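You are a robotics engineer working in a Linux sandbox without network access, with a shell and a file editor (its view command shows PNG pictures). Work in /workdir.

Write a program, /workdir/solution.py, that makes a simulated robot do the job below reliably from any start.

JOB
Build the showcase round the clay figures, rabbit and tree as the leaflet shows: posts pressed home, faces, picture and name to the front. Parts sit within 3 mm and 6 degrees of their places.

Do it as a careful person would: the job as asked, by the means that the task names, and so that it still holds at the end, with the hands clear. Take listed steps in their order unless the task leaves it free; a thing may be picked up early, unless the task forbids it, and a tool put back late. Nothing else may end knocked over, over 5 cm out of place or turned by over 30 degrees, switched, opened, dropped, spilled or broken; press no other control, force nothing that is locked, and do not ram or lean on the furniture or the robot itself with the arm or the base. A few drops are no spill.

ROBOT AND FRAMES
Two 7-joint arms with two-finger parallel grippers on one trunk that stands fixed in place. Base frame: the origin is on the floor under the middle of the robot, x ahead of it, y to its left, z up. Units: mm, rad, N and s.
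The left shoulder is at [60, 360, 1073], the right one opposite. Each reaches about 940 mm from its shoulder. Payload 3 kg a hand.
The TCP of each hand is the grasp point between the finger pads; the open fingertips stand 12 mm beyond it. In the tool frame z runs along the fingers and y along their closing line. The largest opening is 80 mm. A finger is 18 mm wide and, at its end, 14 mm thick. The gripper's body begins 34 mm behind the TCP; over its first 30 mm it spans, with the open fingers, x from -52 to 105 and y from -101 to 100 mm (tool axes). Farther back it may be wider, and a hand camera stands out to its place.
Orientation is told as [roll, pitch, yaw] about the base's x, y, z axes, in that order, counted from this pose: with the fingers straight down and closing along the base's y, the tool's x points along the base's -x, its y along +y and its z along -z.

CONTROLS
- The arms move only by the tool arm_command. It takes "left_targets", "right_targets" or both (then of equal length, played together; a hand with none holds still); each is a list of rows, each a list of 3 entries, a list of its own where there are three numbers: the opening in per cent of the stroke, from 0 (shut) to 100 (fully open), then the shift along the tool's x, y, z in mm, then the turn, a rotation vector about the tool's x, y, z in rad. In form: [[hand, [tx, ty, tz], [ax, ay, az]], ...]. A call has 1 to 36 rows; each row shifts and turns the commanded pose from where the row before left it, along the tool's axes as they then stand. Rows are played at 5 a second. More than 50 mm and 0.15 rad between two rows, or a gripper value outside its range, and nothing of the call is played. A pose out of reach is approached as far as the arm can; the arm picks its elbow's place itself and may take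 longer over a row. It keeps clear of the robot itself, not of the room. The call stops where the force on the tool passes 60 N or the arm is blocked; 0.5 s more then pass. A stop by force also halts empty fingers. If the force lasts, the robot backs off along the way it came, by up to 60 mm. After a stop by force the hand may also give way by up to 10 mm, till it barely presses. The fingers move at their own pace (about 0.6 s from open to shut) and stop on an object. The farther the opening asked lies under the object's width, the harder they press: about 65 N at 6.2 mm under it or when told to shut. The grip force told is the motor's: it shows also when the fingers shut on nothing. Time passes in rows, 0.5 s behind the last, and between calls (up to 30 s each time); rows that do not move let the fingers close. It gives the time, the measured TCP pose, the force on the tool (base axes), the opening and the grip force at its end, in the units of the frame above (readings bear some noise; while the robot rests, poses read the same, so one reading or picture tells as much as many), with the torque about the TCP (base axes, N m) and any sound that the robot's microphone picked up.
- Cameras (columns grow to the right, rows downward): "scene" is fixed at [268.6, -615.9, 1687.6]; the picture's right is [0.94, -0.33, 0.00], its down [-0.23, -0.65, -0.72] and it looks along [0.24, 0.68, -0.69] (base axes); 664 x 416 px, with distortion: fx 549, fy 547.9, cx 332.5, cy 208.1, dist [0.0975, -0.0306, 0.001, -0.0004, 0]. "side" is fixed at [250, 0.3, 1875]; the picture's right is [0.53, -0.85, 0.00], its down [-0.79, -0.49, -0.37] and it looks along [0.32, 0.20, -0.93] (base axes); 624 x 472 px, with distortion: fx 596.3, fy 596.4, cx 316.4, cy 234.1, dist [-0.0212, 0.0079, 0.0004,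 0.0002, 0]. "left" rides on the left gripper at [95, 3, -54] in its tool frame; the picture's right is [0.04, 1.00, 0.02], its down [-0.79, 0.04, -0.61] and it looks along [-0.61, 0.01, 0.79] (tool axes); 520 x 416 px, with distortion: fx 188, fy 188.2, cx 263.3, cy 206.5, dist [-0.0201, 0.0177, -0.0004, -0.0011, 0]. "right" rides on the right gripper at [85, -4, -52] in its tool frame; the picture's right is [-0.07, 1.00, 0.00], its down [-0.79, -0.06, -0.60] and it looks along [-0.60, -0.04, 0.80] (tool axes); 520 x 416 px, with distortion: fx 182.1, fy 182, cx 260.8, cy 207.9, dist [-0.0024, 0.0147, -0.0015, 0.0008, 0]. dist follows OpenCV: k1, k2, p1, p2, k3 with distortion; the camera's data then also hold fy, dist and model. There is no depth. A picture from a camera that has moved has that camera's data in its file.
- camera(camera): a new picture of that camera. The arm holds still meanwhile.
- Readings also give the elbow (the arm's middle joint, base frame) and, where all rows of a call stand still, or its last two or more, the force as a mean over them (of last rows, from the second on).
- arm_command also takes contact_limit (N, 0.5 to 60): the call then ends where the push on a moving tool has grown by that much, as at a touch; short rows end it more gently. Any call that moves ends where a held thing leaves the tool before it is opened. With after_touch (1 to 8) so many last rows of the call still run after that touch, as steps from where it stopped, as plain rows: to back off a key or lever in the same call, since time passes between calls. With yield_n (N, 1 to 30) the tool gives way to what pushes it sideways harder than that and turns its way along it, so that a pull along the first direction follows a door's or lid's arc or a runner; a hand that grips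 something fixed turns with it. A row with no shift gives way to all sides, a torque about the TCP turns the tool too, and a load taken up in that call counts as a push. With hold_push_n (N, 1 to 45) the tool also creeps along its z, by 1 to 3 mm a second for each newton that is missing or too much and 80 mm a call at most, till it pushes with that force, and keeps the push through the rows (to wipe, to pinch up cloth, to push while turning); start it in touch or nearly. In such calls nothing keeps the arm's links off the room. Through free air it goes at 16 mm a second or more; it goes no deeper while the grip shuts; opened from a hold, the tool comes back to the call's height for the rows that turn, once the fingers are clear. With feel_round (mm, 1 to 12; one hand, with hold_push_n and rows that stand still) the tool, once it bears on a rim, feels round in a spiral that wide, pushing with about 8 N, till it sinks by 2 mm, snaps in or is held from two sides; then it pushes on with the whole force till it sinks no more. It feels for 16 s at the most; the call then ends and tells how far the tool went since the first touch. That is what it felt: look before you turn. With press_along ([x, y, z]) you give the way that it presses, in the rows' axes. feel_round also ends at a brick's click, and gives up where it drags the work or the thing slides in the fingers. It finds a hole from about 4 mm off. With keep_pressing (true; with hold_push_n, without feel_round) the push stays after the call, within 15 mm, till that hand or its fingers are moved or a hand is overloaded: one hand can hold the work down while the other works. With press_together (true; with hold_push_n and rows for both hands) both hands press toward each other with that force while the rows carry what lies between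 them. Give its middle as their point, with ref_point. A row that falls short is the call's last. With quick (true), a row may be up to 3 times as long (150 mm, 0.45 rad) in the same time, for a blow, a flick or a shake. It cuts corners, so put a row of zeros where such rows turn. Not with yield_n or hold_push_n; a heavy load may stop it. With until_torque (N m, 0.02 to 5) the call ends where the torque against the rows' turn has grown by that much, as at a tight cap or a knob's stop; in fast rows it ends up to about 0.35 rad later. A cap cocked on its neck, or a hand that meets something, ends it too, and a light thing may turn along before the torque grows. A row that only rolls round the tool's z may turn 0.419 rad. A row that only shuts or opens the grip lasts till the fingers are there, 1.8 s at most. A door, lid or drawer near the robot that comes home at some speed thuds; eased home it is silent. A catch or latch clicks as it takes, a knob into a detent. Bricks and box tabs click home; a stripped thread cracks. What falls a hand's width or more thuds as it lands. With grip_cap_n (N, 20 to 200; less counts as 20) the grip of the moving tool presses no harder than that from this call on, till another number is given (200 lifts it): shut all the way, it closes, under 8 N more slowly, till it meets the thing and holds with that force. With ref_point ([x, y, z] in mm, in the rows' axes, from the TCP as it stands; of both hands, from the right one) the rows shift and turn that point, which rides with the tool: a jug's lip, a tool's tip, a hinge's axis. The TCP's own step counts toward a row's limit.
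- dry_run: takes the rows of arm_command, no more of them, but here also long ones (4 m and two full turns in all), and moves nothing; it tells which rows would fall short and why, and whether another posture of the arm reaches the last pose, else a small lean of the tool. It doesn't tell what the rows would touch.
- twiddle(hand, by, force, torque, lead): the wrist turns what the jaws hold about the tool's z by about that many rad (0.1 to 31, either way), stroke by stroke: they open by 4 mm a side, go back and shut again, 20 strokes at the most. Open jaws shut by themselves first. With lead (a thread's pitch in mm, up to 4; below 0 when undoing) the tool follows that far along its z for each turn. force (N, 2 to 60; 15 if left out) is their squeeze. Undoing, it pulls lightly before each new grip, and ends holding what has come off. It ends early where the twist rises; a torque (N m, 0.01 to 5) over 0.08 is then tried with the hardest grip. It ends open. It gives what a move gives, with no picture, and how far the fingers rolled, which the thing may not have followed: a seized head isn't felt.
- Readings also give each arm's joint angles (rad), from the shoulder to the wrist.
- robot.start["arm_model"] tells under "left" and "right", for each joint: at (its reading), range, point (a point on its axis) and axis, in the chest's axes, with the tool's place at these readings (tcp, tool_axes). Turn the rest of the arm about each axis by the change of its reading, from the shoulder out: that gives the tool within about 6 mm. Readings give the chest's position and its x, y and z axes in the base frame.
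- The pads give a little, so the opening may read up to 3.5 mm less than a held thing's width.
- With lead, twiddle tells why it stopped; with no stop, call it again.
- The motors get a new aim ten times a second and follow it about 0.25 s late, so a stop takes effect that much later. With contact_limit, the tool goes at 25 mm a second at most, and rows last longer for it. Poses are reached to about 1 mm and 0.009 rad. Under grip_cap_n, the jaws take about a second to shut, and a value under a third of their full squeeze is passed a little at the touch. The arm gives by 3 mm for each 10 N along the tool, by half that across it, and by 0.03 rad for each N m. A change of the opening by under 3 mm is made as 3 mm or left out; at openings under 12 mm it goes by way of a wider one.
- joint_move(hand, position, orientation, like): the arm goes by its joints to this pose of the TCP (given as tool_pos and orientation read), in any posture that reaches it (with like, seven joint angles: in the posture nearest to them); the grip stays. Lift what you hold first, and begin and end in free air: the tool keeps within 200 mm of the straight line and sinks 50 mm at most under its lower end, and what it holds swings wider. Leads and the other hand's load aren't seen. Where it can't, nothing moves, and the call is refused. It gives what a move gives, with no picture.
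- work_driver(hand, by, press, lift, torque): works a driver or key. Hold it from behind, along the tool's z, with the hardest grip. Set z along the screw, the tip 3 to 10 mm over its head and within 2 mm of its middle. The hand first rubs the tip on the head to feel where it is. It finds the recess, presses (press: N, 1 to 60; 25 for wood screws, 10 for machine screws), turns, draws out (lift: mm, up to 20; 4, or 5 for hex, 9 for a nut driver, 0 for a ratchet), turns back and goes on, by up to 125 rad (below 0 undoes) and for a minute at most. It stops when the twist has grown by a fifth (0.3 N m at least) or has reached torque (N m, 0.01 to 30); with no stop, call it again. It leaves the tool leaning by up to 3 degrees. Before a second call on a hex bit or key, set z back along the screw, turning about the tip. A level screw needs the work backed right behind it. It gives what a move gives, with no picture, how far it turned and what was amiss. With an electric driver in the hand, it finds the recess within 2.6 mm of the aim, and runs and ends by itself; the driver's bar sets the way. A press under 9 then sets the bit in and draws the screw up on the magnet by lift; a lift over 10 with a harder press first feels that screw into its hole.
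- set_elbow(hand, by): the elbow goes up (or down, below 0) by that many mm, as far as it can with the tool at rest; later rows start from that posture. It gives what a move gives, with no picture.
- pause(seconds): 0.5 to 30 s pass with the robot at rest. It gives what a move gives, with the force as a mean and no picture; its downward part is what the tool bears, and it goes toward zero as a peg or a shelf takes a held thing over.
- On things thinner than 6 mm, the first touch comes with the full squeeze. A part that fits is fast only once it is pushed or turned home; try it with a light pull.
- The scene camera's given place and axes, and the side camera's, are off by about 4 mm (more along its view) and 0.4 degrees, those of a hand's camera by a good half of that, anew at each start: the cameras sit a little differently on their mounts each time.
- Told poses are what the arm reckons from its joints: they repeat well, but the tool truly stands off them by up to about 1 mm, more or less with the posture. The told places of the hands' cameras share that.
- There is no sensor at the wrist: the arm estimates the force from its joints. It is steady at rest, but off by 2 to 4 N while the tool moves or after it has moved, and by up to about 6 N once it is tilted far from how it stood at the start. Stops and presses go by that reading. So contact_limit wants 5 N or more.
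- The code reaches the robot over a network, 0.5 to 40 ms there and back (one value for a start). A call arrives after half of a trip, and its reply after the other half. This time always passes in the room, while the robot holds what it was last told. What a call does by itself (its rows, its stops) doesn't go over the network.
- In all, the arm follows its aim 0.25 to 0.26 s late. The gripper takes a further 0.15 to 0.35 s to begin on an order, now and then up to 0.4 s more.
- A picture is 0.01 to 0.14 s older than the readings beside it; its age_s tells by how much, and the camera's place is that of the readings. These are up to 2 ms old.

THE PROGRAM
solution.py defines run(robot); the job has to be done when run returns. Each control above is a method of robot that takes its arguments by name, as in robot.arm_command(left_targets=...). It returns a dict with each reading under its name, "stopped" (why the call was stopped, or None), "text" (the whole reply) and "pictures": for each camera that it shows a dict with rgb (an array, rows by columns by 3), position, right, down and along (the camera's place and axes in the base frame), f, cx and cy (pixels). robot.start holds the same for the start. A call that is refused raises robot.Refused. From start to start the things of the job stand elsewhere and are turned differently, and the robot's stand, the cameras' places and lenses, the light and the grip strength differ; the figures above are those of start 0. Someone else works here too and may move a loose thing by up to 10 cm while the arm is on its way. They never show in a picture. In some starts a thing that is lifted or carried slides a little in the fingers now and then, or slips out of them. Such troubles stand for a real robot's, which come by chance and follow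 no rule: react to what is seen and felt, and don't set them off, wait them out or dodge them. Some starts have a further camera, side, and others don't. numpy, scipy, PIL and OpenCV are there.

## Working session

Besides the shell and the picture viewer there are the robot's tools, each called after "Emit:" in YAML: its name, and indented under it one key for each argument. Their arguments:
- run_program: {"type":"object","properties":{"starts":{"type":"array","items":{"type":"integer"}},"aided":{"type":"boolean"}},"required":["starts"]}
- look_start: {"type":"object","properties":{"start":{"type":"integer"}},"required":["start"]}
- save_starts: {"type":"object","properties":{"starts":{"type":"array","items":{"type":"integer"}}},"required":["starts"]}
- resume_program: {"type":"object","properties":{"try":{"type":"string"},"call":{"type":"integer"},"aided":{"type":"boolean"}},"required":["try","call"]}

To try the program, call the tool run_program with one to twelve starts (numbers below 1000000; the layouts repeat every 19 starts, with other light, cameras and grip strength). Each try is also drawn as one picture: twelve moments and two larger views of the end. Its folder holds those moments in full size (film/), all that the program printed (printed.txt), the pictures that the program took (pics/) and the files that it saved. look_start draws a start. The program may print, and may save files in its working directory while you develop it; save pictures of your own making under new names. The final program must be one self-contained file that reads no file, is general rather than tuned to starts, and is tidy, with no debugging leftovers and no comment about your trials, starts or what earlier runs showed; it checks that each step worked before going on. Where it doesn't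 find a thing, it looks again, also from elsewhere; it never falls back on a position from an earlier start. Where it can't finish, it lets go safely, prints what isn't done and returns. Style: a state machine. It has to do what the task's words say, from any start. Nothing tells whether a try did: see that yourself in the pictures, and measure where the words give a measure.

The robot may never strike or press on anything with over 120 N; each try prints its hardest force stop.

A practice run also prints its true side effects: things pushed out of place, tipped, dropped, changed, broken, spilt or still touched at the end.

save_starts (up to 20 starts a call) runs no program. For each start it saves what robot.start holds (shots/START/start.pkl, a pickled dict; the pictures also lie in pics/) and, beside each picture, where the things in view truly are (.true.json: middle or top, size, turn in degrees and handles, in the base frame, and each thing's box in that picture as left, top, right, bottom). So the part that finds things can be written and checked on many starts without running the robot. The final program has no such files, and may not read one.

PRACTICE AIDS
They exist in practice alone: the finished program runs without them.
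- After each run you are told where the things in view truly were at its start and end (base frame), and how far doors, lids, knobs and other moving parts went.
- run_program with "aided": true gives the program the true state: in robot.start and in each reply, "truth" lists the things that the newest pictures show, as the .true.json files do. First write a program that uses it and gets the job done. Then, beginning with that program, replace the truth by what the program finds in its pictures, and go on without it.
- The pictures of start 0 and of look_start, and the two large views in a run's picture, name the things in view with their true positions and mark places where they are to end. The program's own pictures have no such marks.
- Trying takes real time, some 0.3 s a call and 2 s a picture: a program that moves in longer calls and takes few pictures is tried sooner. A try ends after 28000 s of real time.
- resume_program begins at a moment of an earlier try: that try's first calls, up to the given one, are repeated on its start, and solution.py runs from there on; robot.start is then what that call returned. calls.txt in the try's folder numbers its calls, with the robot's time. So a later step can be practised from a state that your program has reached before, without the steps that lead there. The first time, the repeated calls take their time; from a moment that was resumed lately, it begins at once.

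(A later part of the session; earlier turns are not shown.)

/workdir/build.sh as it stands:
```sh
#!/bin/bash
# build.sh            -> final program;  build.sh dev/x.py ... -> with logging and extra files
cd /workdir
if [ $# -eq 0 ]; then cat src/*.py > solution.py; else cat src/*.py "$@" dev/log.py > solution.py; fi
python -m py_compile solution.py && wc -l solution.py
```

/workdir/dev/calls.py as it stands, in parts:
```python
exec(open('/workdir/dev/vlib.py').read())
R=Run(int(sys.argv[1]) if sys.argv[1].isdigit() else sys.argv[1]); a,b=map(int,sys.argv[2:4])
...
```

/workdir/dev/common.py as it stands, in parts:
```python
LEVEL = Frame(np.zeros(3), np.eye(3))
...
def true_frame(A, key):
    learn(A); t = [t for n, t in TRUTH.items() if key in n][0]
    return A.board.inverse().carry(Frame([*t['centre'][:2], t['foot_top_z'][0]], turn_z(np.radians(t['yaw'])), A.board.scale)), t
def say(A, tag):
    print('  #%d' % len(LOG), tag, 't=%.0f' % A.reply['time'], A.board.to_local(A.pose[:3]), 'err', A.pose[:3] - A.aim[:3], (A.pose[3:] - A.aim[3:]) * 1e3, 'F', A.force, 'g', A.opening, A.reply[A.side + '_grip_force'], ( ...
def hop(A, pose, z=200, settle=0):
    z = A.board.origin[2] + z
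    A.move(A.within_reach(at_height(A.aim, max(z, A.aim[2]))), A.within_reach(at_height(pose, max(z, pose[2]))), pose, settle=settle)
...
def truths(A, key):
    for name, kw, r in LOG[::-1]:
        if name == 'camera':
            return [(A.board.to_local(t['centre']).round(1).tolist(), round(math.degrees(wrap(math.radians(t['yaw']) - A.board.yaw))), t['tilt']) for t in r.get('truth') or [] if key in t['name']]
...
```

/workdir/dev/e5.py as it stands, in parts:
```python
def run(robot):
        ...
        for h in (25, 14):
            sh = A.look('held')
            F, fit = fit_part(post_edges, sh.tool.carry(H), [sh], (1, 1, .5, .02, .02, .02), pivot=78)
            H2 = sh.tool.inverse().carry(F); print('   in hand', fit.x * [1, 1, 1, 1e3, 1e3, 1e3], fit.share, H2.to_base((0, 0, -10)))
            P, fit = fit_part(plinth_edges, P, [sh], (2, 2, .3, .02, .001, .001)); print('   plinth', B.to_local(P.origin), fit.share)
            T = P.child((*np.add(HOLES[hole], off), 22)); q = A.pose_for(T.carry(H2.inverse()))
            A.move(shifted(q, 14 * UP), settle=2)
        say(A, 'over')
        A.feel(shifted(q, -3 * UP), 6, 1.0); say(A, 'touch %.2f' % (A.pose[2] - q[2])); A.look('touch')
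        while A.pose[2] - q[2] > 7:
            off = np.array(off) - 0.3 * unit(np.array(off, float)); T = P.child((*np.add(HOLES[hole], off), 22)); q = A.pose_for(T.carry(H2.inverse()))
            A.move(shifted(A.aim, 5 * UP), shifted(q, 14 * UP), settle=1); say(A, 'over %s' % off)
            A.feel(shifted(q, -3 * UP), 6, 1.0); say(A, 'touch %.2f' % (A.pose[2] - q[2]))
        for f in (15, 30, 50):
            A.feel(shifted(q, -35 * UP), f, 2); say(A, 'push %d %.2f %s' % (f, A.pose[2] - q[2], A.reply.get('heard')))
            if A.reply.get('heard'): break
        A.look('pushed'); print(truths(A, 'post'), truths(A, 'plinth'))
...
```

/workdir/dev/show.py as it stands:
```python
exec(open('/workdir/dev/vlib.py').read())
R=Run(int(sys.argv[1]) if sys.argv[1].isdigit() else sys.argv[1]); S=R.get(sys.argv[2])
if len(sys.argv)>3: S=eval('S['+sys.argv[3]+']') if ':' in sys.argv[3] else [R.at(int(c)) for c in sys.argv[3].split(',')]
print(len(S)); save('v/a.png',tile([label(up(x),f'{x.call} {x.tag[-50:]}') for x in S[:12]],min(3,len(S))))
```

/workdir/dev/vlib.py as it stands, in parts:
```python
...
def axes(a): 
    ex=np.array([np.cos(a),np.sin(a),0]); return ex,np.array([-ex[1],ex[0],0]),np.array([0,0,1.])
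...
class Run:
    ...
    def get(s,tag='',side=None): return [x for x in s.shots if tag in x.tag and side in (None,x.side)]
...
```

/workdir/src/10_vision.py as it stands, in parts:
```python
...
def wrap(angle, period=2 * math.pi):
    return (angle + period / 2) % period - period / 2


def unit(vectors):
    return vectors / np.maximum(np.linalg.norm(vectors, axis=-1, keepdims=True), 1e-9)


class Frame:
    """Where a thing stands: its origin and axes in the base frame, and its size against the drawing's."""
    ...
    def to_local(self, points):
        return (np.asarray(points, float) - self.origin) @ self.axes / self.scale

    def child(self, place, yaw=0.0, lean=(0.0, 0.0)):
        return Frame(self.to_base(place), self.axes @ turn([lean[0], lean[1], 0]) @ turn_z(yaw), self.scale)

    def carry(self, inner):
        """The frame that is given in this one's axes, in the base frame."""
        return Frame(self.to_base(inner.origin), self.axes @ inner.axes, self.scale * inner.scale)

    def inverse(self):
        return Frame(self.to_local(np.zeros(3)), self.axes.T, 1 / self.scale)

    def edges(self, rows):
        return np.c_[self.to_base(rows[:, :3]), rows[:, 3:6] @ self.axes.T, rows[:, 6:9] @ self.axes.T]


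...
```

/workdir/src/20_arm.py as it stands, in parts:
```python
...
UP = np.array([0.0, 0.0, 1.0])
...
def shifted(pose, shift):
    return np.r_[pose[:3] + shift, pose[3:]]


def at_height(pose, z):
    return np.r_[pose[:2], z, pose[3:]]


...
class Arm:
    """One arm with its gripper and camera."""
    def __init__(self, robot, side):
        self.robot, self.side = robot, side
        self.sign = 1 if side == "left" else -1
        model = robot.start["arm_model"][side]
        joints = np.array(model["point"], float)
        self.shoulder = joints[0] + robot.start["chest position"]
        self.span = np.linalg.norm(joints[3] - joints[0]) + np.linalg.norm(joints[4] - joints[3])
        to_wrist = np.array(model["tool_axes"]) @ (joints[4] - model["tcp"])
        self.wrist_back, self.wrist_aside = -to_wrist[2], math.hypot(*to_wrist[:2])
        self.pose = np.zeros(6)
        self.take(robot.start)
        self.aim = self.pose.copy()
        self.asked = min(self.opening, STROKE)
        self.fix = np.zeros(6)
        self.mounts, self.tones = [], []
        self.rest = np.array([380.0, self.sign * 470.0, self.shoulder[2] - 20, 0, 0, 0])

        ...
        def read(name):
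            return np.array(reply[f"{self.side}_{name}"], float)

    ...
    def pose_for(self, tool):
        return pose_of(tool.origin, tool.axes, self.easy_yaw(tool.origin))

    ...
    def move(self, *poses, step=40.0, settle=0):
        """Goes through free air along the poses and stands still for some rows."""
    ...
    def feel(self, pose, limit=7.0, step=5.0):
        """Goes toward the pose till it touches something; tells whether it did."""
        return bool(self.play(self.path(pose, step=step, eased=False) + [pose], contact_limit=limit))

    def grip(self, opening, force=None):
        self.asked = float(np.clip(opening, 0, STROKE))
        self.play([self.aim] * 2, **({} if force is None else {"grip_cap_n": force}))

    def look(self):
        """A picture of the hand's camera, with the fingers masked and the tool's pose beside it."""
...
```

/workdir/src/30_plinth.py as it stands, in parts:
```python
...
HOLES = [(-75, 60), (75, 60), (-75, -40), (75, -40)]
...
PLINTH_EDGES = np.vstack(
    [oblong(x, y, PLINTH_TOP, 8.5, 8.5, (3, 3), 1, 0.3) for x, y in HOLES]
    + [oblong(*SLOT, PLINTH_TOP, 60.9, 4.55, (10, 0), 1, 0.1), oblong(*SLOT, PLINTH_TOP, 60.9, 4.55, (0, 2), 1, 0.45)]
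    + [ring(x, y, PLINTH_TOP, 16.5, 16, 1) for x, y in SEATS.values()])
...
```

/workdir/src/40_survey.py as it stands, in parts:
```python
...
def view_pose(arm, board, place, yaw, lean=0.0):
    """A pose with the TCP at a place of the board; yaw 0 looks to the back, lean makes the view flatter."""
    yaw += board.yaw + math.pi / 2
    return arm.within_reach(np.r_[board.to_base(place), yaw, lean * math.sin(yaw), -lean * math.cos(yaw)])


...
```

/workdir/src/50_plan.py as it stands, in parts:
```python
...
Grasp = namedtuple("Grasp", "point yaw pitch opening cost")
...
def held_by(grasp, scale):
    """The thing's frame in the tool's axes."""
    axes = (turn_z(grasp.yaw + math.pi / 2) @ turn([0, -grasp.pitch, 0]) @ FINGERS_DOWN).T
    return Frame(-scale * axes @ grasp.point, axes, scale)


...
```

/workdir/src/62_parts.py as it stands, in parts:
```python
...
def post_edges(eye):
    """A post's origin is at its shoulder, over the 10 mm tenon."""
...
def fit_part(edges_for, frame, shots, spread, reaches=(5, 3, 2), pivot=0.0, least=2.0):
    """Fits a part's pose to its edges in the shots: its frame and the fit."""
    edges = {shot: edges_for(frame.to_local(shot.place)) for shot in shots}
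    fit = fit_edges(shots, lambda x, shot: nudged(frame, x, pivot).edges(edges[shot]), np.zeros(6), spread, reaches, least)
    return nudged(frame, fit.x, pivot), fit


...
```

Emit:
run_program:
  starts: [15,10]
  aided: true

```text
start 15: the program ran to its end; ended at 211 s after 139 calls; force stops 0; side effects: none; picture: runs/011_start15/film.png
truly, at the start (base frame, mm): pink clay figure middle [508.0, 121.0, 785.0], turned 100.0 degrees; purple clay figure middle [675.0, -19.0, 785.0], turned 125.0 degrees; green clay tree middle [519.0, 51.0, 787.0], turned -171.0 degrees; white clay rabbit middle [519.0, 181.0, 770.0], turned 150.0 degrees; painted blue backdrop middle [713.0, 92.0, 798.0], turned -93.0 degrees; wide clear pane middle [667.0, 94.0, 798.0], turned -93.0 degrees; narrow clear pane middle [621.0, 97.0, 798.0], turned -93.0 degrees; narrow clear pane middle [575.0, 99.0, 798.0], turned -93.0 degrees; showcase lid middle [533.0, -305.0, 768.0], turned -80.0 degrees; gold name plate middle [627.0, -314.0, 761.0], turned 87.0 degrees; grooved corner post middle [692.0, -245.0, 809.0], turned -91.0 degrees; grooved corner post middle [689.0, -292.0, 809.0], turned -1.0 degrees; grooved corner post middle [687.0, -339.0, 809.0], turned 87.0 degrees; grooved corner post middle [684.0, -386.0, 809.0], turned 87.0 degrees; apple doll arm middle [698.0, 308.0, 754.0], turned -93.0 degrees; red hat flower middle [771.0, 253.0, 750.0], turned -93.0 degrees
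truly, at the end (base frame, mm): pink clay figure middle [508.0, 121.0, 785.0], turned 100.0 degrees; purple clay figure middle [675.0, -19.0, 785.0], turned 125.0 degrees; green clay tree middle [519.0, 51.0, 787.0], turned -171.0 degrees; white clay rabbit middle [519.0, 181.0, 770.0], turned 150.0 degrees; painted blue backdrop middle [714.0, 92.0, 798.0], turned -93.0 degrees; wide clear pane middle [668.0, 94.0, 798.0], turned -93.0 degrees; narrow clear pane middle [622.0, 97.0, 798.0], turned -93.0 degrees; narrow clear pane middle [576.0, 99.0, 798.0], turned -93.0 degrees; showcase lid middle [533.0, -305.0, 768.0], turned -80.0 degrees; gold name plate middle [627.0, -314.0, 761.0], turned 87.0 degrees; grooved corner post middle [626.0, -27.0, 817.0], turned -93.0 degrees; grooved corner post middle [524.0, -22.0, 817.0], turned -3.0 degrees; grooved corner post middle [618.0, -180.0, 817.0], turned 87.0 degrees; grooved corner post middle [516.0, -175.0, 817.0], turned 87.0 degrees
320754716981 [ 0.19 -0.2  89.84]
   plinth [ 0.83 -0.33  0.04] 0.6911764705882353
   in hand [-0.08  0.09  0.18  0.08 -4.34 -3.36] 0.9811320754716981 [ 0.3  -0.22 89.8 ]
   plinth [ 0.84 -0.32  0.08] 0.6544117647058824
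  #120 over t=182 [ 74.44 -41.23 113.86] err [0.38 0.02 0.19] [ 0.69 -0.79  1.47] F [-1.3 -1.1  1.9] g 16.3 24.1 
  #121 touch 9.47 t=184 [ 74.63 -41.22 109.16] err [ 0.42 -0.18 -0.01] [ 0.76 -2.88  1.74] F [-1.   0.2  2.4] g 16.3 24.0 stopped in row 9 
  #123 over [-1.29 -1.29] t=185 [ 74.46 -41.62 113.27] err [-0.04  0.18 -0.23] [ 0.69 -0.79  1.47] F [-1.5 -0.3  0.6] g 16.3 24.5 
  #124 touch 9.27 t=187 [ 74.55 -41.42 108.97] err [ 0.15  0.1  -0.  ] [ 0.76 -2.89  1.75] F [-1.2  0.1  2.9] g 16.3 23.7 stopped in row 8 
  #125 over [-1.08 -1.08] t=188 [ 74.55 -41.52 114.05] err [-0.12  0.27  0.33] [ 0.69 -0.79  1.47] F [-2.5  0.1  1.8] g 16.3 24.7 
  #126 touch 8.97 t=190 [ 74.86 -41.7  108.67] err [-0.33  0.   -0.  ] [ 0.77 -2.89  1.76] F [-1.2 -1.4  3.3] g 16.3 24.2 stopped in row 8 
  #127 over [-0.86 -0.86] t=192 [ 75.08 -40.51 113.95] err [0.44 0.01 0.26] [ 0.69 -0.79  1.47] F [-0.2  1.   2.7] g 16.3 24.1 
  #128 touch 8.67 t=194 [ 75.49 -40.69 108.38] err [ 0.3  -0.39 -0.  ] [ 0.78 -2.9   1.77] F [-0.5  0.4  0.7] g 16.3 23.5 stopped in row 10
  #129 over [-0.65 -0.65] t=195 [ 75.22 -41.19 113.17] err [-0.19  0.1  -0.3 ] [ 0.69 -0.79  1.47] F [-2.  -0.5  1.1] g 16.3 23.8 
  #130 touch 8.37 t=198 [ 75.57 -40.49 108.09] err [ 0.48 -0.29  0.  ] [ 0.78 -2.9   1.78] F [-0.6  0.5  2.8] g 16.3 24.0 stopped in row 10
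  #131 over [-0.44 -0.44] t=199 [ 75.59 -40.78 113.07] err [-0.06 -0.02 -0.37] [ 0.69 -0.79  1.47] F [ 0.3 -0.7  1.6] g 16.3 24.1 
  #132 touch 1.67 t=202 [ 75.76 -40.38 101.53] err [ 0.32 -0.23 -0.  ] [ 0.89 -3.14  0.03] F [ 0.3 -1.1  3.1] g 16.3 24.1 stopped in row 14
  #133 push 15 0.17 snap t=204 [ 75.74 -39.99 100.07] err [ 0.72 -0.23 -0.  ] [ 0.9  -1.04  1.93] F [ 0.1 -0.9  1.5] g 16.3 23.9 stopped in row 5 
[([-74.6, 58.8, 70.9], 0, 0), ([-73.9, -41.0, 70.9], 90, 0), ([75.3, 59.3, 70.9], -180, 0), ([75.9, -40.6, 70.9], -180, 0)] [([1.2, -0.7, 11.2], 0, 0)]
  #135 open t=205 [ 75.39 -40.7  100.17] err [0.02 0.17 0.1 ] [ 0.9  -1.04  1.93] F [-0.2 -0.9  1.1] g 30.3 0.0 
  #137 up t=207 [ 75.57 -40.47 148.96] err [ 0.16 -0.02 -0.  ] [ 0.63 -0.73  1.35] F [ 1.2 -0.2  2.2] g 30.3 0.1 
[([-74.6, 58.8, 70.9], 0, 0), ([-73.9, -41.0, 70.9], 90, 0), ([75.3, 59.3, 70.9], -180, 0), ([75.9, -40.6, 70.9], -180, 0)]
cpu 8 calls 139 shots 50

start 10: the program ran to its end; ended at 198 s after 134 calls; force stops 0; side effects: none; picture: runs/011_start10/film.png
truly, at the start (base frame, mm): pink clay figure middle [672.0, 56.0, 796.0], turned 91.0 degrees; purple clay figure middle [494.0, 266.0, 796.0], turned 16.0 degrees; green clay tree middle [473.0, 129.0, 798.0], turned 73.0 degrees; white clay rabbit middle [498.0, 185.0, 781.0], turned 118.0 degrees; painted blue backdrop middle [686.0, 199.0, 808.0], turned -91.0 degrees; wide clear pane middle [641.0, 200.0, 808.0], turned -91.0 degrees; narrow clear pane middle [596.0, 200.0, 808.0], turned -91.0 degrees; narrow clear pane middle [551.0, 201.0, 808.0], turned -91.0 degrees; showcase lid middle [514.0, -203.0, 779.0], turned -115.0 degrees; gold name plate middle [619.0, -199.0, 772.0], turned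 89.0 degrees; grooved corner post middle [679.0, -130.0, 819.0], turned -176.0 degrees; grooved corner post middle [679.0, -176.0, 819.0], turned 89.0 degrees; grooved corner post middle [678.0, -222.0, 819.0], turned -87.0 degrees; grooved corner post middle [678.0, -268.0, 819.0], turned 89.0 degrees; oblong showcase plinth middle [546.0, 6.0, 767.0], turned -91.0 degrees; showcase work board middle [576.0, 1.0, 758.0], turned -91.0 degrees
truly, at the end (base frame, mm): pink clay figure middle [672.0, 56.0, 796.0], turned 91.0 degrees; purple clay figure middle [494.0, 266.0, 796.0], turned 16.0 degrees; green clay tree middle [473.0, 129.0, 798.0], turned 73.0 degrees; white clay rabbit middle [498.0, 185.0, 781.0], turned 118.0 degrees; painted blue backdrop middle [687.0, 199.0, 808.0], turned -91.0 degrees; wide clear pane middle [642.0, 200.0, 808.0], turned -91.0 degrees; narrow clear pane middle [597.0, 200.0, 808.0], turned -91.0 degrees; narrow clear pane middle [552.0, 201.0, 808.0], turned -91.0 degrees; showcase lid middle [514.0, -203.0, 779.0], turned -115.0 degrees; gold name plate middle [619.0, -199.0, 772.0], turned 89.0 degrees; grooved corner post middle [606.0, 80.0, 827.0], turned 180.0 degrees; grooved corner post middle [506.0, 81.0, 827.0], turned 89.0 degrees; grooved corner post middle [605.0, -69.0, 827.0], turned -90.0 degrees; grooved corner post middle [506.0, -69.0, 827.0], turned 90.0 degrees; apple doll arm middle [666.0, 421.0, 766.0], turned -91.0 degrees; pink doll bodice middle [679.0, 498.0, 769.0], turned -91.0 degrees
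 -89, 0), ([-73.8, -41.2, 71.4], -179, 0), ([75.8, 61.0, 71.3], 1, 0), ([274.0, 135.5, 63.3], 180, 0)]
  #110 gripped t=163 [273.56 135.72  91.29] err [ 0.18  0.13 -0.06] [ 1.03 -0.03 -1.4 ] F [ 3.4  0.2 -0.7] g 16.1 45.4 
   in hand [ 0.07 -0.12 -0.    3.84 -2.88  0.82] 0.975609756097561 [ 0.37 -0.   87.58]
   plinth [ 0.85 -0.03 -0.16] 0.7669172932330827
   in hand [ 0.06 -0.14 -0.    4.75 -2.57  0.82] 0.975609756097561 [ 0.37  0.02 87.58]
   plinth [ 0.87 -0.36 -0.09] 0.6946564885496184
  #117 over t=171 [ 75.05 -40.83 113.85] err [ 0.18 -0.25 -0.08] [ 0.08 -0.86 -1.45] F [ 0.6  0.2 -0.2] g 15.8 44.7 
  #118 touch 8.79 t=173 [ 74.25 -41.24 108.72] err [-0.2   0.52  0.  ] [ 0.09 -1.98 -1.63] F [-0.5  1.4  0.6] g 15.8 44.8 stopped in row 8 
  #120 over [-1.29 -1.29] t=174 [ 74.44 -40.84 113.85] err [ 0.03  0.32 -0.08] [ 0.08 -1.56 -1.44] F [0.2 0.3 0.6] g 15.8 44.6 
  #121 touch 8.29 t=177 [ 74.94 -40.53 108.22] err [ 0.33 -0.13 -0.  ] [ 0.09 -1.79 -1.65] F [ 0.4 -1.   1.5] g 15.8 44.9 stopped in row 9 
  #122 over [-1.08 -1.08] t=178 [ 74.74 -40.43 113.65] err [ 0.16  0.26 -0.22] [ 0.08 -1.56 -1.44] F [ 0.3 -0.2  0.4] g 15.8 45.1 
  #123 touch 8.79 t=180 [ 74.44 -40.54 108.72] err [ 0.08  0.59 -0.01] [ 0.09 -1.77 -1.63] F [ 1.7 -0.6  0.4] g 15.8 44.8 stopped in row 8 
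  #124 over [-0.86 -0.86] t=181 [ 74.44 -40.44 113.35] err [ 0.01  0.62 -0.43] [ 0.08 -1.56 -1.44] F [ 2.   0.7 -0.6] g 15.8 44.7 
  #125 touch 7.69 t=184 [ 75.34 -39.92 107.62] err [ 0.52 -0.19  0.  ] [ 0.09 -1.81 -1.67] F [0.8 1.9 0.1] g 15.8 44.9 stopped in row 9 
  #126 over [-0.65 -0.65] t=185 [ 75.04 -39.93 114.15] err [0.22 0.34 0.13] [ 0.08 -1.56 -1.44] F [ 0.8  2.3 -1.7] g 15.8 44.9 
  #127 touch 0.89 t=189 [ 75.43 -39.62 100.79] err [ 0.59  0.06 -0.01] [ 0.11 -2.08 -1.92] F [ 1.6 -1.6  1. ] g 15.8 44.3 stopped in row 17
  #128 push 15 -0.21 snap t=190 [ 75.63 -39.42  99.68] err [ 0.79 -0.14 -0.  ] [ 0.11 -1.07  0.07] F [1.3 0.2 1.4] g 15.8 45.4 stopped in row 5 
[([-74.9, 59.3, 71.3], -89, 0), ([-74.8, -41.2, 71.4], 180, 0), ([74.8, 59.9, 71.3], 1, 0), ([75.9, -39.5, 71.3], -179, 0)] [([0.1, -0.2, 11.1], 1, 0)]
  #130 open t=191 [ 75.63 -39.32  99.68] err [ 0.89 -0.14 -0.  ] [ 0.11 -1.07  0.07] F [1.1 0.2 0.3] g 29.8 0.0 
  #132 up t=194 [ 75.04 -39.62 149.52] err [ 0.41  0.32 -0.28] [ 0.08 -0.75  0.05] F [ 1.5  0.  -0.8] g 29.8 0.0 
[([-74.9, 59.3, 71.3], -89, 0), ([-74.8, -41.2, 71.4], 180, 0), ([74.8, 59.9, 71.3], 1, 0), ([75.9, -39.5, 71.3], -179, 0)]
cpu 8 calls 134 shots 50
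```

```bash
cd /workdir && for s in 15 10; do grep -E "touch|push|over|in hand" runs/011_start$s/printed.txt | cut -c1-110; done; python dev/show.py 15 '' 14:26
```

```text
   in hand [-0.08  0.01  0.06 -1.17 -5.79  0.6 ] 0.9811320754716981 [ 0.52  0.13 89.93]
   in hand [-0.07 -0.01  0.06 -0.97 -6.77  0.71] 0.9811320754716981 [ 0.62  0.13 89.93]
  #46 over t=85 [-75.25  58.73 113.9 ] err [-0.08  0.06  0.2 ] [ 1.61 -2.35 -1.  ] F [-0.4  1.1  1.8] g 16.3 2
  #47 touch 1.39 t=89 [-75.8   59.87 101.28] err [1.08 0.58 4.39] [ 2.31 -3.36 -1.43] F [-0.4  1.2  6.6] g 16.
  #49 push 15 0.39 snap t=90 [-75.43  60.38 100.3 ] err [1.58 0.18 3.39] [ 2.31 -1.47 -3.53] F [-0.4 -0.8  2.1
   in hand [-0.09 -0.25 -0.25 -0.31  1.27 -0.91] 0.9629629629629629 [ 0.14  0.01 90.25]
   in hand [-0.07 -0.3  -0.28 -0.24 -0.82 -0.33] 0.9259259259259259 [ 0.38  0.04 90.28]
  #68 over t=113 [-72.19 -41.   114.43] err [-0.42 -0.35  0.3 ] [-0.58  1.23 -0.43] F [ 0.  -1.1  0.7] g 16.3 
  #69 touch 9.23 t=115 [-73.2  -40.47 109.34] err [0.13 0.61 0.  ] [-0.64  4.26 -2.65] F [-0.7  0.6  1.2] g 16
  #71 over [1.5 0. ] t=116 [-73.1  -40.56 114.04] err [-0.08  0.07  0.02] [-0.58  1.23 -0.43] F [-0.3  0.   1.
  #72 touch 8.73 t=119 [-73.1  -40.47 108.86] err [ 0.01  0.07 -0.  ] [-0.65  6.33 -1.77] F [-1.3  0.5  0.5] g
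  #73 over [1.2 0. ] t=120 [-73.28 -40.77 113.65] err [-0.23 -0.01 -0.26] [-0.58 -0.01  2.44] F [ 0.2 -1.3  1.
  #74 touch 1.83 t=124 [-74.08 -40.52 102.11] err [-0.    0.79 -0.  ] [-0.76 -0.02  3.19] F [ 1.1 -0.1  3.6] g
  #75 push 15 0.63 snap t=125 [-74.26 -40.83 100.93] err [-0.3   0.99 -0.  ] [ 1.24 -0.13  1.2 ] F [-0.8  2.4 
   in hand [-0.07 -0.27 -0.08  0.63 -9.42  1.16] 0.8888888888888888 [ 1.12  0.18 90.07]
   in hand [-0.06 -0.23 -0.09 -0.79 -8.71  0.64] 0.9259259259259259 [ 1.02  0.12 90.08]
  #94 over t=147 [ 75.78  62.27 114.1 ] err [0.19 0.04 0.17] [ 2.63  1.12 -3.29] F [-1.   0.9  0.8] g 16.3 24.
  #95 touch 9.44 t=150 [ 75.69  62.06 109.41] err [ 0.01  0.15 -0.01] [ 2.94  1.25 -3.67] F [0.4 0.3 2.1] g 16
  #97 over [0.  1.5] t=151 [ 75.79  62.07 114.3 ] err [0.26 0.03 0.31] [ 2.63  1.12 -3.29] F [-0.1  0.2 -0.4] 
  #98 touch 9.44 t=153 [ 75.59  62.06 109.41] err [ 0.29  0.24 -0.01] [ 2.94  1.25 -3.68] F [-0.9 -0.1  1.6] g
  #99 over [0.  1.2] t=154 [ 75.53  61.47 114.3 ] err [0.05 0.23 0.31] [ 2.63 -0.66  3.8 ] F [-0.3  0.2  1.3] 
  #100 touch 1.14 t=158 [ 75.84  61.09 101.29] err [-0.33  0.01  0.  ] [ 2.49  2.79 -2.15] F [-1.9  0.1  1.8] 
  #101 push 15 -0.36 snap t=159 [75.73 61.38 99.83] err [-0.03  0.11 -0.  ] [ 2.49  0.79 -2.04] F [-0.8  0.4  
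   in hand [-0.06  0.16  0.15 -0.44 -3.89 -2.82] 0.9811320754716981 [ 0.19 -0.2  89.84]
   in hand [-0.08  0.09  0.18  0.08 -4.34 -3.36] 0.9811320754716981 [ 0.3  -0.22 89.8 ]
  #120 over t=182 [ 74.44 -41.23 113.86] err [0.38 0.02 0.19] [ 0.69 -0.79  1.47] F [-1.3 -1.1  1.9] g 16.3 24
  #121 touch 9.47 t=184 [ 74.63 -41.22 109.16] err [ 0.42 -0.18 -0.01] [ 0.76 -2.88  1.74] F [-1.   0.2  2.4] 
  #123 over [-1.29 -1.29] t=185 [ 74.46 -41.62 113.27] err [-0.04  0.18 -0.23] [ 0.69 -0.79  1.47] F [-1.5 -0.
  #124 touch 9.27 t=187 [ 74.55 -41.42 108.97] err [ 0.15  0.1  -0.  ] [ 0.76 -2.89  1.75] F [-1.2  0.1  2.9] 
  #125 over [-1.08 -1.08] t=188 [ 74.55 -41.52 114.05] err [-0.12  0.27  0.33] [ 0.69 -0.79  1.47] F [-2.5  0.
  #126 touch 8.97 t=190 [ 74.86 -41.7  108.67] err [-0.33  0.   -0.  ] [ 0.77 -2.89  1.76] F [-1.2 -1.4  3.3] 
  #127 over [-0.86 -0.86] t=192 [ 75.08 -40.51 113.95] err [0.44 0.01 0.26] [ 0.69 -0.79  1.47] F [-0.2  1.   
  #128 touch 8.67 t=194 [ 75.49 -40.69 108.38] err [ 0.3  -0.39 -0.  ] [ 0.78 -2.9   1.77] F [-0.5  0.4  0.7] 
  #129 over [-0.65 -0.65] t=195 [ 75.22 -41.19 113.17] err [-0.19  0.1  -0.3 ] [ 0.69 -0.79  1.47] F [-2.  -0.
  #130 touch 8.37 t=198 [ 75.57 -40.49 108.09] err [ 0.48 -0.29  0.  ] [ 0.78 -2.9   1.78] F [-0.6  0.5  2.8] 
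  #131 over [-0.44 -0.44] t=199 [ 75.59 -40.78 113.07] err [-0.06 -0.02 -0.37] [ 0.69 -0.79  1.47] F [ 0.3 -0.
  #132 touch 1.67 t=202 [ 75.76 -40.38 101.53] err [ 0.32 -0.23 -0.  ] [ 0.89 -3.14  0.03] F [ 0.3 -1.1  3.1] 
  #133 push 15 0.17 snap t=204 [ 75.74 -39.99 100.07] err [ 0.72 -0.23 -0.  ] [ 0.9  -1.04  1.93] F [ 0.1 -0.9
   in hand [-0.04 -0.1  -0.02  0.38 -2.68 -2.62] 0.975609756097561 [ 0.34 -0.19 87.6 ]
   in hand [-0.05 -0.07 -0.04 -1.67 -3.79 -3.37] 1.0 [ 0.4  -0.24 87.61]
  #46 over t=82 [-75.09  58.69 113.84] err [-0.03 -0.09 -0.05] [1.91 1.18 4.22] F [ 1.7  0.8 -0.5] g 15.8 44.5
  #47 touch 1.93 t=85 [-75.49  58.99 101.78] err [0.25 0.29 0.  ] [ 2.52  2.48 -3.5 ] F [ 1.3 -0.4  1.7] g 15.
  #49 push 15 0.83 snap t=87 [-75.2   59.69 100.68] err [ 0.95 -0.01 -0.  ] [ 2.51 -1.48  1.55] F [3.2 1.  1.7
   in hand [ 0.    0.34  0.06  3.37  9.57 -4.77] 1.0 [-1.18 -0.42 87.52]
   in hand [ 0.03  0.36  0.05  0.81  9.16 -3.58] 1.0 [-1.16 -0.34 87.52]
  #68 over t=108 [-73.17 -40.97 114.36] err [0.01 0.13 0.38] [-0.59  1.06  1.48] F [ 0.9  0.  -0.7] g 15.8 44.
  #69 touch 0.45 t=112 [-73.48 -40.58 100.2 ] err [ 0.42  0.48 -0.  ] [-0.79  1.42  1.99] F [ 1.2 -0.6  1. ] g
  #71 push 15 0.55 None t=113 [-74.28 -40.89 100.3 ] err [0.12 1.28 0.1 ] [ 0.23 -1.63 -1.97] F [1.1 0.4 1.9] 
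  #72 push 30 -0.85 snap t=116 [-74.58 -41.09  98.89] err [-0.08  1.58 -0.  ] [ 1.24 -3.68 -6.95] F [1.9 0.6 1
   in hand [ 0.08  0.18  0.02 -4.5   4.57 -0.28] 1.0 [-0.58 -0.1  87.56]
   in hand [ 0.04  0.17  0.   -3.01  3.72 -0.44] 1.0 [-0.5  -0.08 87.57]
  #91 over t=137 [ 75.21  61.57 113.63] err [ 0.1   0.2  -0.15] [-2.06 -3.08  2.48] F [ 1.1 -0.4 -1.8] g 15.8 
  #92 touch 8.28 t=140 [ 76.02  61.58 108.1 ] err [ 0.11 -0.57 -0.  ] [-2.35 -3.51  4.84] F [ 1.5  0.6 -0.8] g
  #94 over [0.  1.5] t=141 [ 75.72  61.67 113.22] err [ 0.38 -0.15 -0.43] [-2.06 -3.08  2.48] F [ 1.8  0.2 -0.
  #95 touch 7.88 t=143 [ 75.42  61.37 107.7 ] err [ 0.13  0.12 -0.01] [-2.37 -3.53  4.86] F [ 1.   0.2 -0.2] g
  #96 over [0.  1.2] t=144 [ 75.73  60.57 113.93] err [-0.18 -0.15  0.06] [-2.06 -3.08  2.48] F [0.3 0.7 0.3] 
  #97 touch 0.78 t=149 [ 75.22  61.16 100.56] err [ 0.35  0.29 -0.01] [-2.75 -4.09  5.31] F [1.4 0.3 2.3] g 15
  #98 push 15 -0.42 snap t=150 [75.32 60.66 99.36] err [-0.15  0.19 -0.  ] [-0.77 -2.13 -0.69] F [0.7 0.7 1.7]
   in hand [ 0.07 -0.12 -0.    3.84 -2.88  0.82] 0.975609756097561 [ 0.37 -0.   87.58]
   in hand [ 0.06 -0.14 -0.    4.75 -2.57  0.82] 0.975609756097561 [ 0.37  0.02 87.58]
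  #117 over t=171 [ 75.05 -40.83 113.85] err [ 0.18 -0.25 -0.08] [ 0.08 -0.86 -1.45] F [ 0.6  0.2 -0.2] g 15.8
  #118 touch 8.79 t=173 [ 74.25 -41.24 108.72] err [-0.2   0.52  0.  ] [ 0.09 -1.98 -1.63] F [-0.5  1.4  0.6] 
  #120 over [-1.29 -1.29] t=174 [ 74.44 -40.84 113.85] err [ 0.03  0.32 -0.08] [ 0.08 -1.56 -1.44] F [0.2 0.3 
  #121 touch 8.29 t=177 [ 74.94 -40.53 108.22] err [ 0.33 -0.13 -0.  ] [ 0.09 -1.79 -1.65] F [ 0.4 -1.   1.5] 
  #122 over [-1.08 -1.08] t=178 [ 74.74 -40.43 113.65] err [ 0.16  0.26 -0.22] [ 0.08 -1.56 -1.44] F [ 0.3 -0.
  #123 touch 8.79 t=180 [ 74.44 -40.54 108.72] err [ 0.08  0.59 -0.01] [ 0.09 -1.77 -1.63] F [ 1.7 -0.6  0.4] 
  #124 over [-0.86 -0.86] t=181 [ 74.44 -40.44 113.35] err [ 0.01  0.62 -0.43] [ 0.08 -1.56 -1.44] F [ 2.   0.
  #125 touch 7.69 t=184 [ 75.34 -39.92 107.62] err [ 0.52 -0.19  0.  ] [ 0.09 -1.81 -1.67] F [0.8 1.9 0.1] g 1
  #126 over [-0.65 -0.65] t=185 [ 75.04 -39.93 114.15] err [0.22 0.34 0.13] [ 0.08 -1.56 -1.44] F [ 0.8  2.3 -
  #127 touch 0.89 t=189 [ 75.43 -39.62 100.79] err [ 0.59  0.06 -0.01] [ 0.11 -2.08 -1.92] F [ 1.6 -1.6  1. ] 
  #128 push 15 -0.21 snap t=190 [ 75.63 -39.42  99.68] err [ 0.79 -0.14 -0.  ] [ 0.11 -1.07  0.07] F [1.3 0.2 
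12
```

View /workdir/v/a.png

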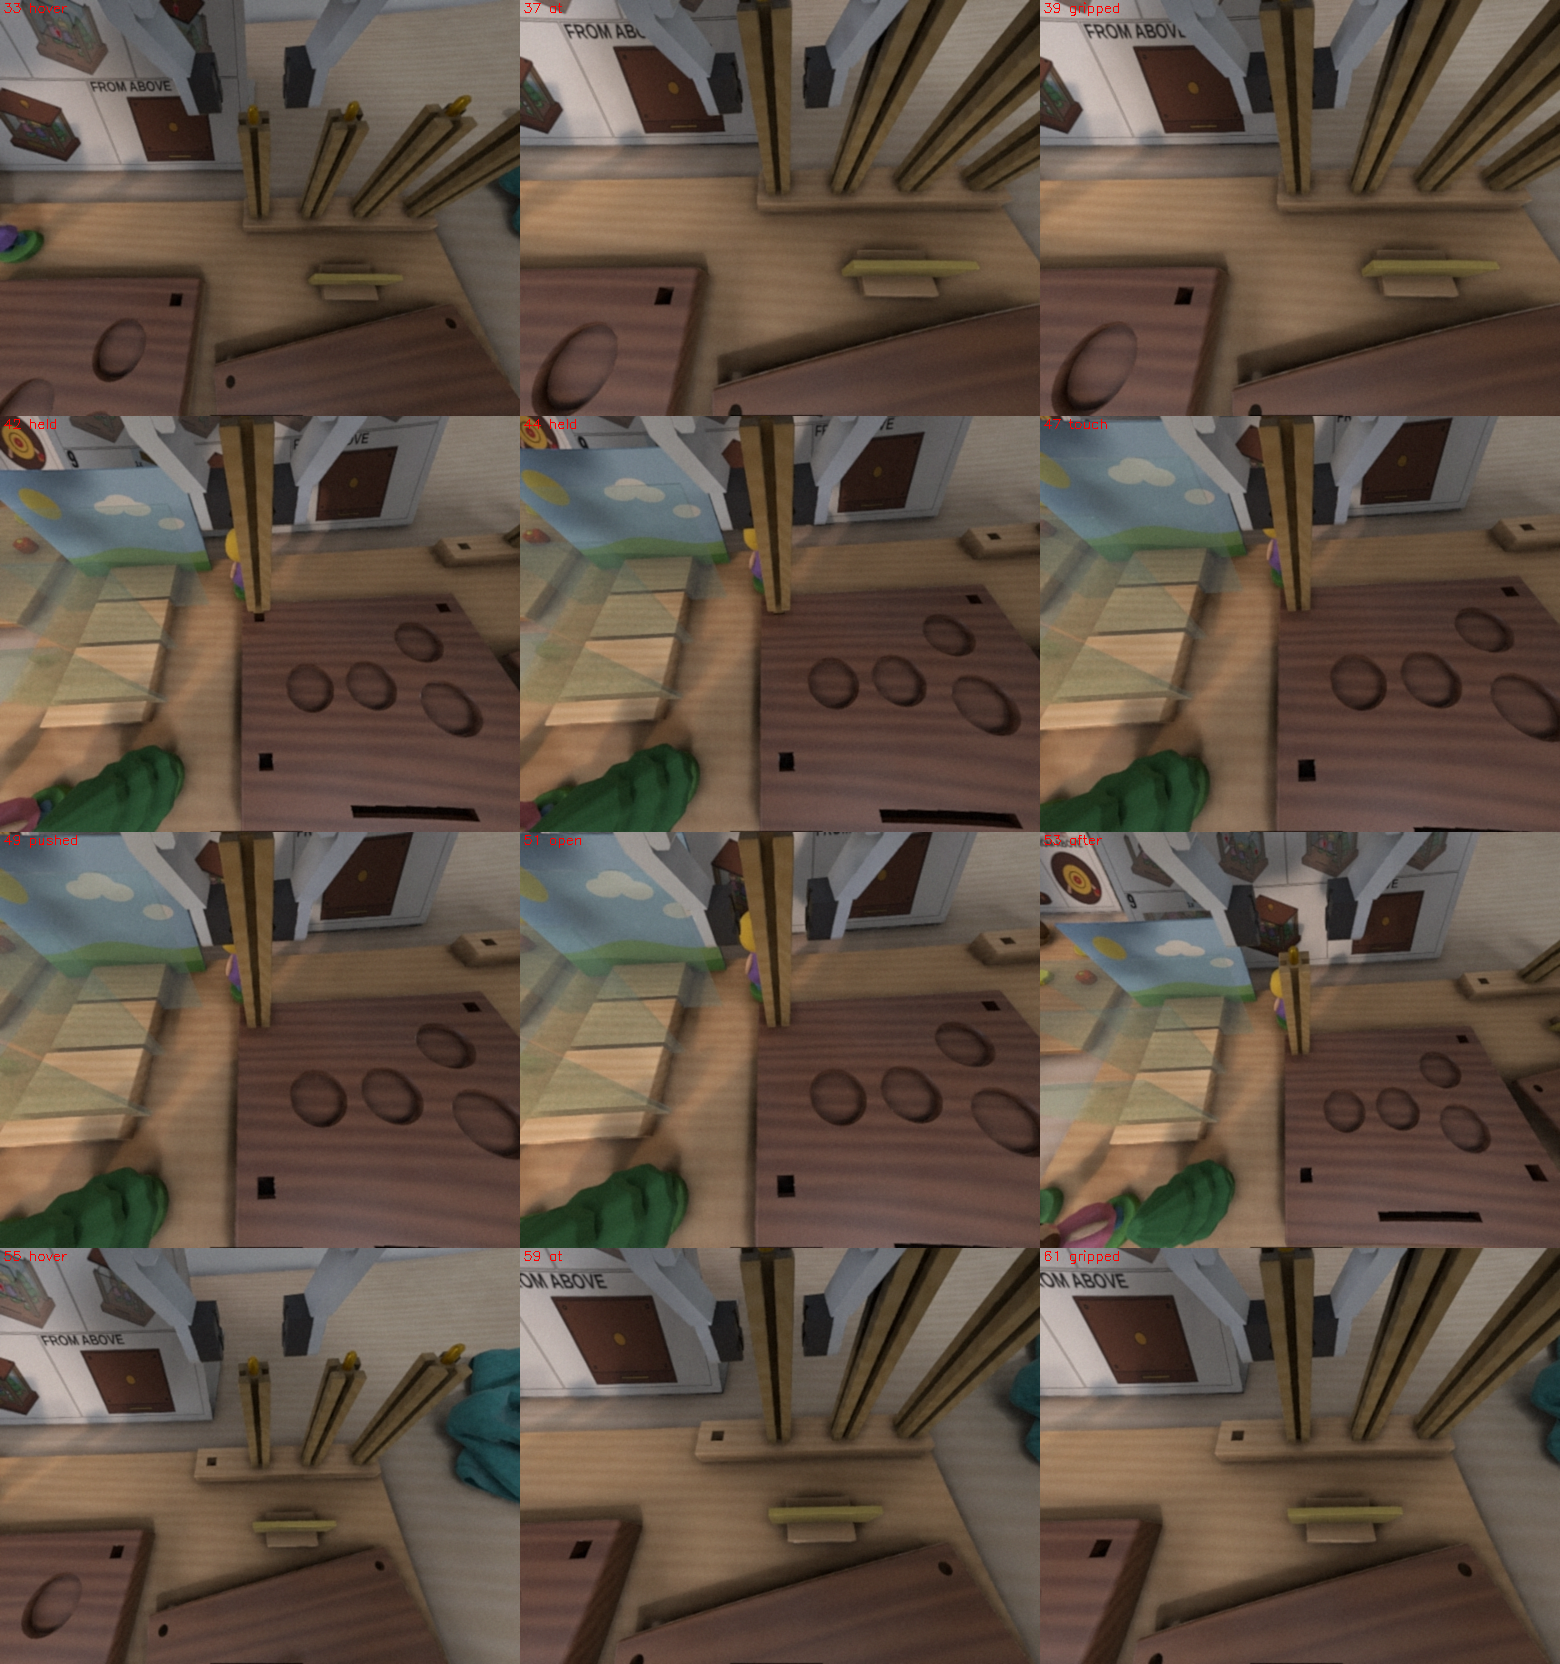

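```bash
cd /workdir
cat > dev/mkres.py <<'E'
exec(open('/workdir/dev/vlib.py').read())
out={}
for name in sys.argv[1:]:
    R=Run(name); d={'model':R.start['arm_model']}
    for h in ('left','right'):
        sh=R.get('',h)[-1]; d[h]=(sh.board.origin.tolist(),sh.board.axes.tolist(),float(sh.board.scale),sh.fix.tolist())
    out[name]=d
open('/workdir/dev/res.py','w').write('\nRES = '+repr(list(out.values())[0])+'''
def resumed(robot):
    robot.start = dict(robot.start, arm_model=RES['model']); arms = [Arm(robot, h) for h in ('left', 'right')]
    for A in arms: A.board = Frame(*RES[A.side][:3]); A.fix = np.array(RES[A.side][3])
    return arms
''')
E
python dev/mkres.py 011_start15; tail -3 runs/011_start15/calls.txt | cut -c1-200
cat > dev/e6.py <<'E'


def run(robot):
    L, R = resumed(robot); A = L; B = A.board; k = B.scale; P = B
    for place, yaw, lean in (((-195, 0, 150), 0, 0), ((-195, -10, 125), 0, 0.5), ((-195, 100, 135), 0, 0.2)):
        hop(A, view_pose(A, B, place, yaw, lean), 180, settle=2); A.look('rack')
    for y, w, place, tyaw, off in ((135, 140, (0, 60), 0, (0, 1.8)), (45, 90, (-75, 10), 1, (2.4, 0)), (0, 90, (75, 10), 1, (0, 0)), (90, 140, (0, -40), 0, (0, -1.8))):
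        A.asked = 80
        hop(A, view_pose(A, B, (-195, y + 10, 130), 0, 0), 180, settle=2); A.look('front')
        F = B.child((-195, y, 3)); H = held_by(Grasp((0, 0, 90), -math.pi / 2, 0, 0, 0), k)
        p = A.pose_for(F.carry(H.inverse())); A.asked = 30
        hop(A, shifted(p, 35 * UP), 140, settle=2); A.look('hover')
        A.feel(p); A.move(p, settle=2); A.look('at'); A.grip(0, 200); say(A, 'gripped'); A.look('gripped')
        A.feel(shifted(A.aim, 20 * UP), 30)
        T = P.child((*place, 22), tyaw * math.pi / 2); q = A.pose_for(T.carry(H.inverse()))
        hop(A, shifted(q, 115 * k * UP), 250, settle=2); sh = A.look('held')
        P, fit = fit_part(lambda eye: np.vstack([PLINTH_EDGES[48:]] + [LEVEL.child((*h, 22)).edges(post_edges(eye - (*h, 22))) for h in HOLES]), P, [sh], (2, 2, .3, .02, .001, .001)); print('   plinth', B.to_local(P.origin), fit.share, truths(A, 'plinth'))
        while True:
            T = P.child((*place, 22), tyaw * math.pi / 2).child((*off, 0)); q = A.pose_for(T.carry(H.inverse()))
            A.move(at_height(A.aim, q[2] + 104 * k), shifted(q, 104 * k * UP), settle=1); say(A, 'over %s' % (off,))
            A.feel(shifted(q, 85 * k * UP), 6, 1.0); say(A, 'touch %.2f' % ((A.pose[2] - q[2]) / k))
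            if A.pose[2] - q[2] < 92 * k or np.hypot(*off) < 0.1: break
            off = np.array(off) - 0.3 * unit(np.array(off, float))
        A.look('touch'); print(truths(A, 'pane'), truths(A, 'backdrop'))
        A.feel(shifted(q, -5 * UP), 8, 4); say(A, 'home %.2f %s' % (A.pose[2] - q[2], A.reply.get('heard')))
        A.look('pushed')
        A.grip(16); A.look('open'); A.move(shifted(A.aim, 50 * UP), step=15, settle=2); A.look('after'); print(truths(A, 'pane'), truths(A, 'backdrop'))
    hop(A, A.rest)
    A = R; B = A.board; k = B.scale; P = B; A.asked = 80
    for place in ((210, -20, 200), (210, -40, 130), (0, 10, 190)):
        hop(A, view_pose(A, B, place, 0, 0), 200, settle=2); sh = A.look('lid')
    P, fit = fit_part(lambda eye: np.vstack([PLINTH_EDGES[48:]] + [LEVEL.child((*h, 22)).edges(post_edges(eye - (*h, 22))) for h in HOLES]), P, [sh], (2, 2, .3, .02, .001, .001)); print('   plinth', B.to_local(P.origin), fit.share, truths(A, 'plinth'))
    F = B.carry(true_frame(A, 'lid')[0]); F = F.child((0, 0, 0), wrap(F.yaw - B.yaw, math.pi) - (F.yaw - B.yaw))
    H = held_by(Grasp((0, 0, 20), 0, 0, 0, 0), k); p = A.pose_for(F.carry(H.inverse())); A.asked = 40
    hop(A, shifted(p, 130 * UP), 200, settle=2); A.look('hover'); say(A, 'hover')
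E
./build.sh dev/common.py dev/res.py dev/e6.py
```

```text
137 207.1 s arm_command
138 207.1 s camera
139 210.9 s arm_command
970 solution.pyTraceback (most recent call last):
  File "/workdir/dev/mkres.py", line 6, in <module>
    sh=R.get('',h)[-1]; d[h]=(sh.board.origin.tolist(),sh.board.axes.tolist(),float(sh.board.scale),sh.fix.tolist())
                              ^^^^^^^^^^^^^^^
AttributeError: 'NoneType' object has no attribute 'origin'
cat: dev/res.py: No such file or directory
```

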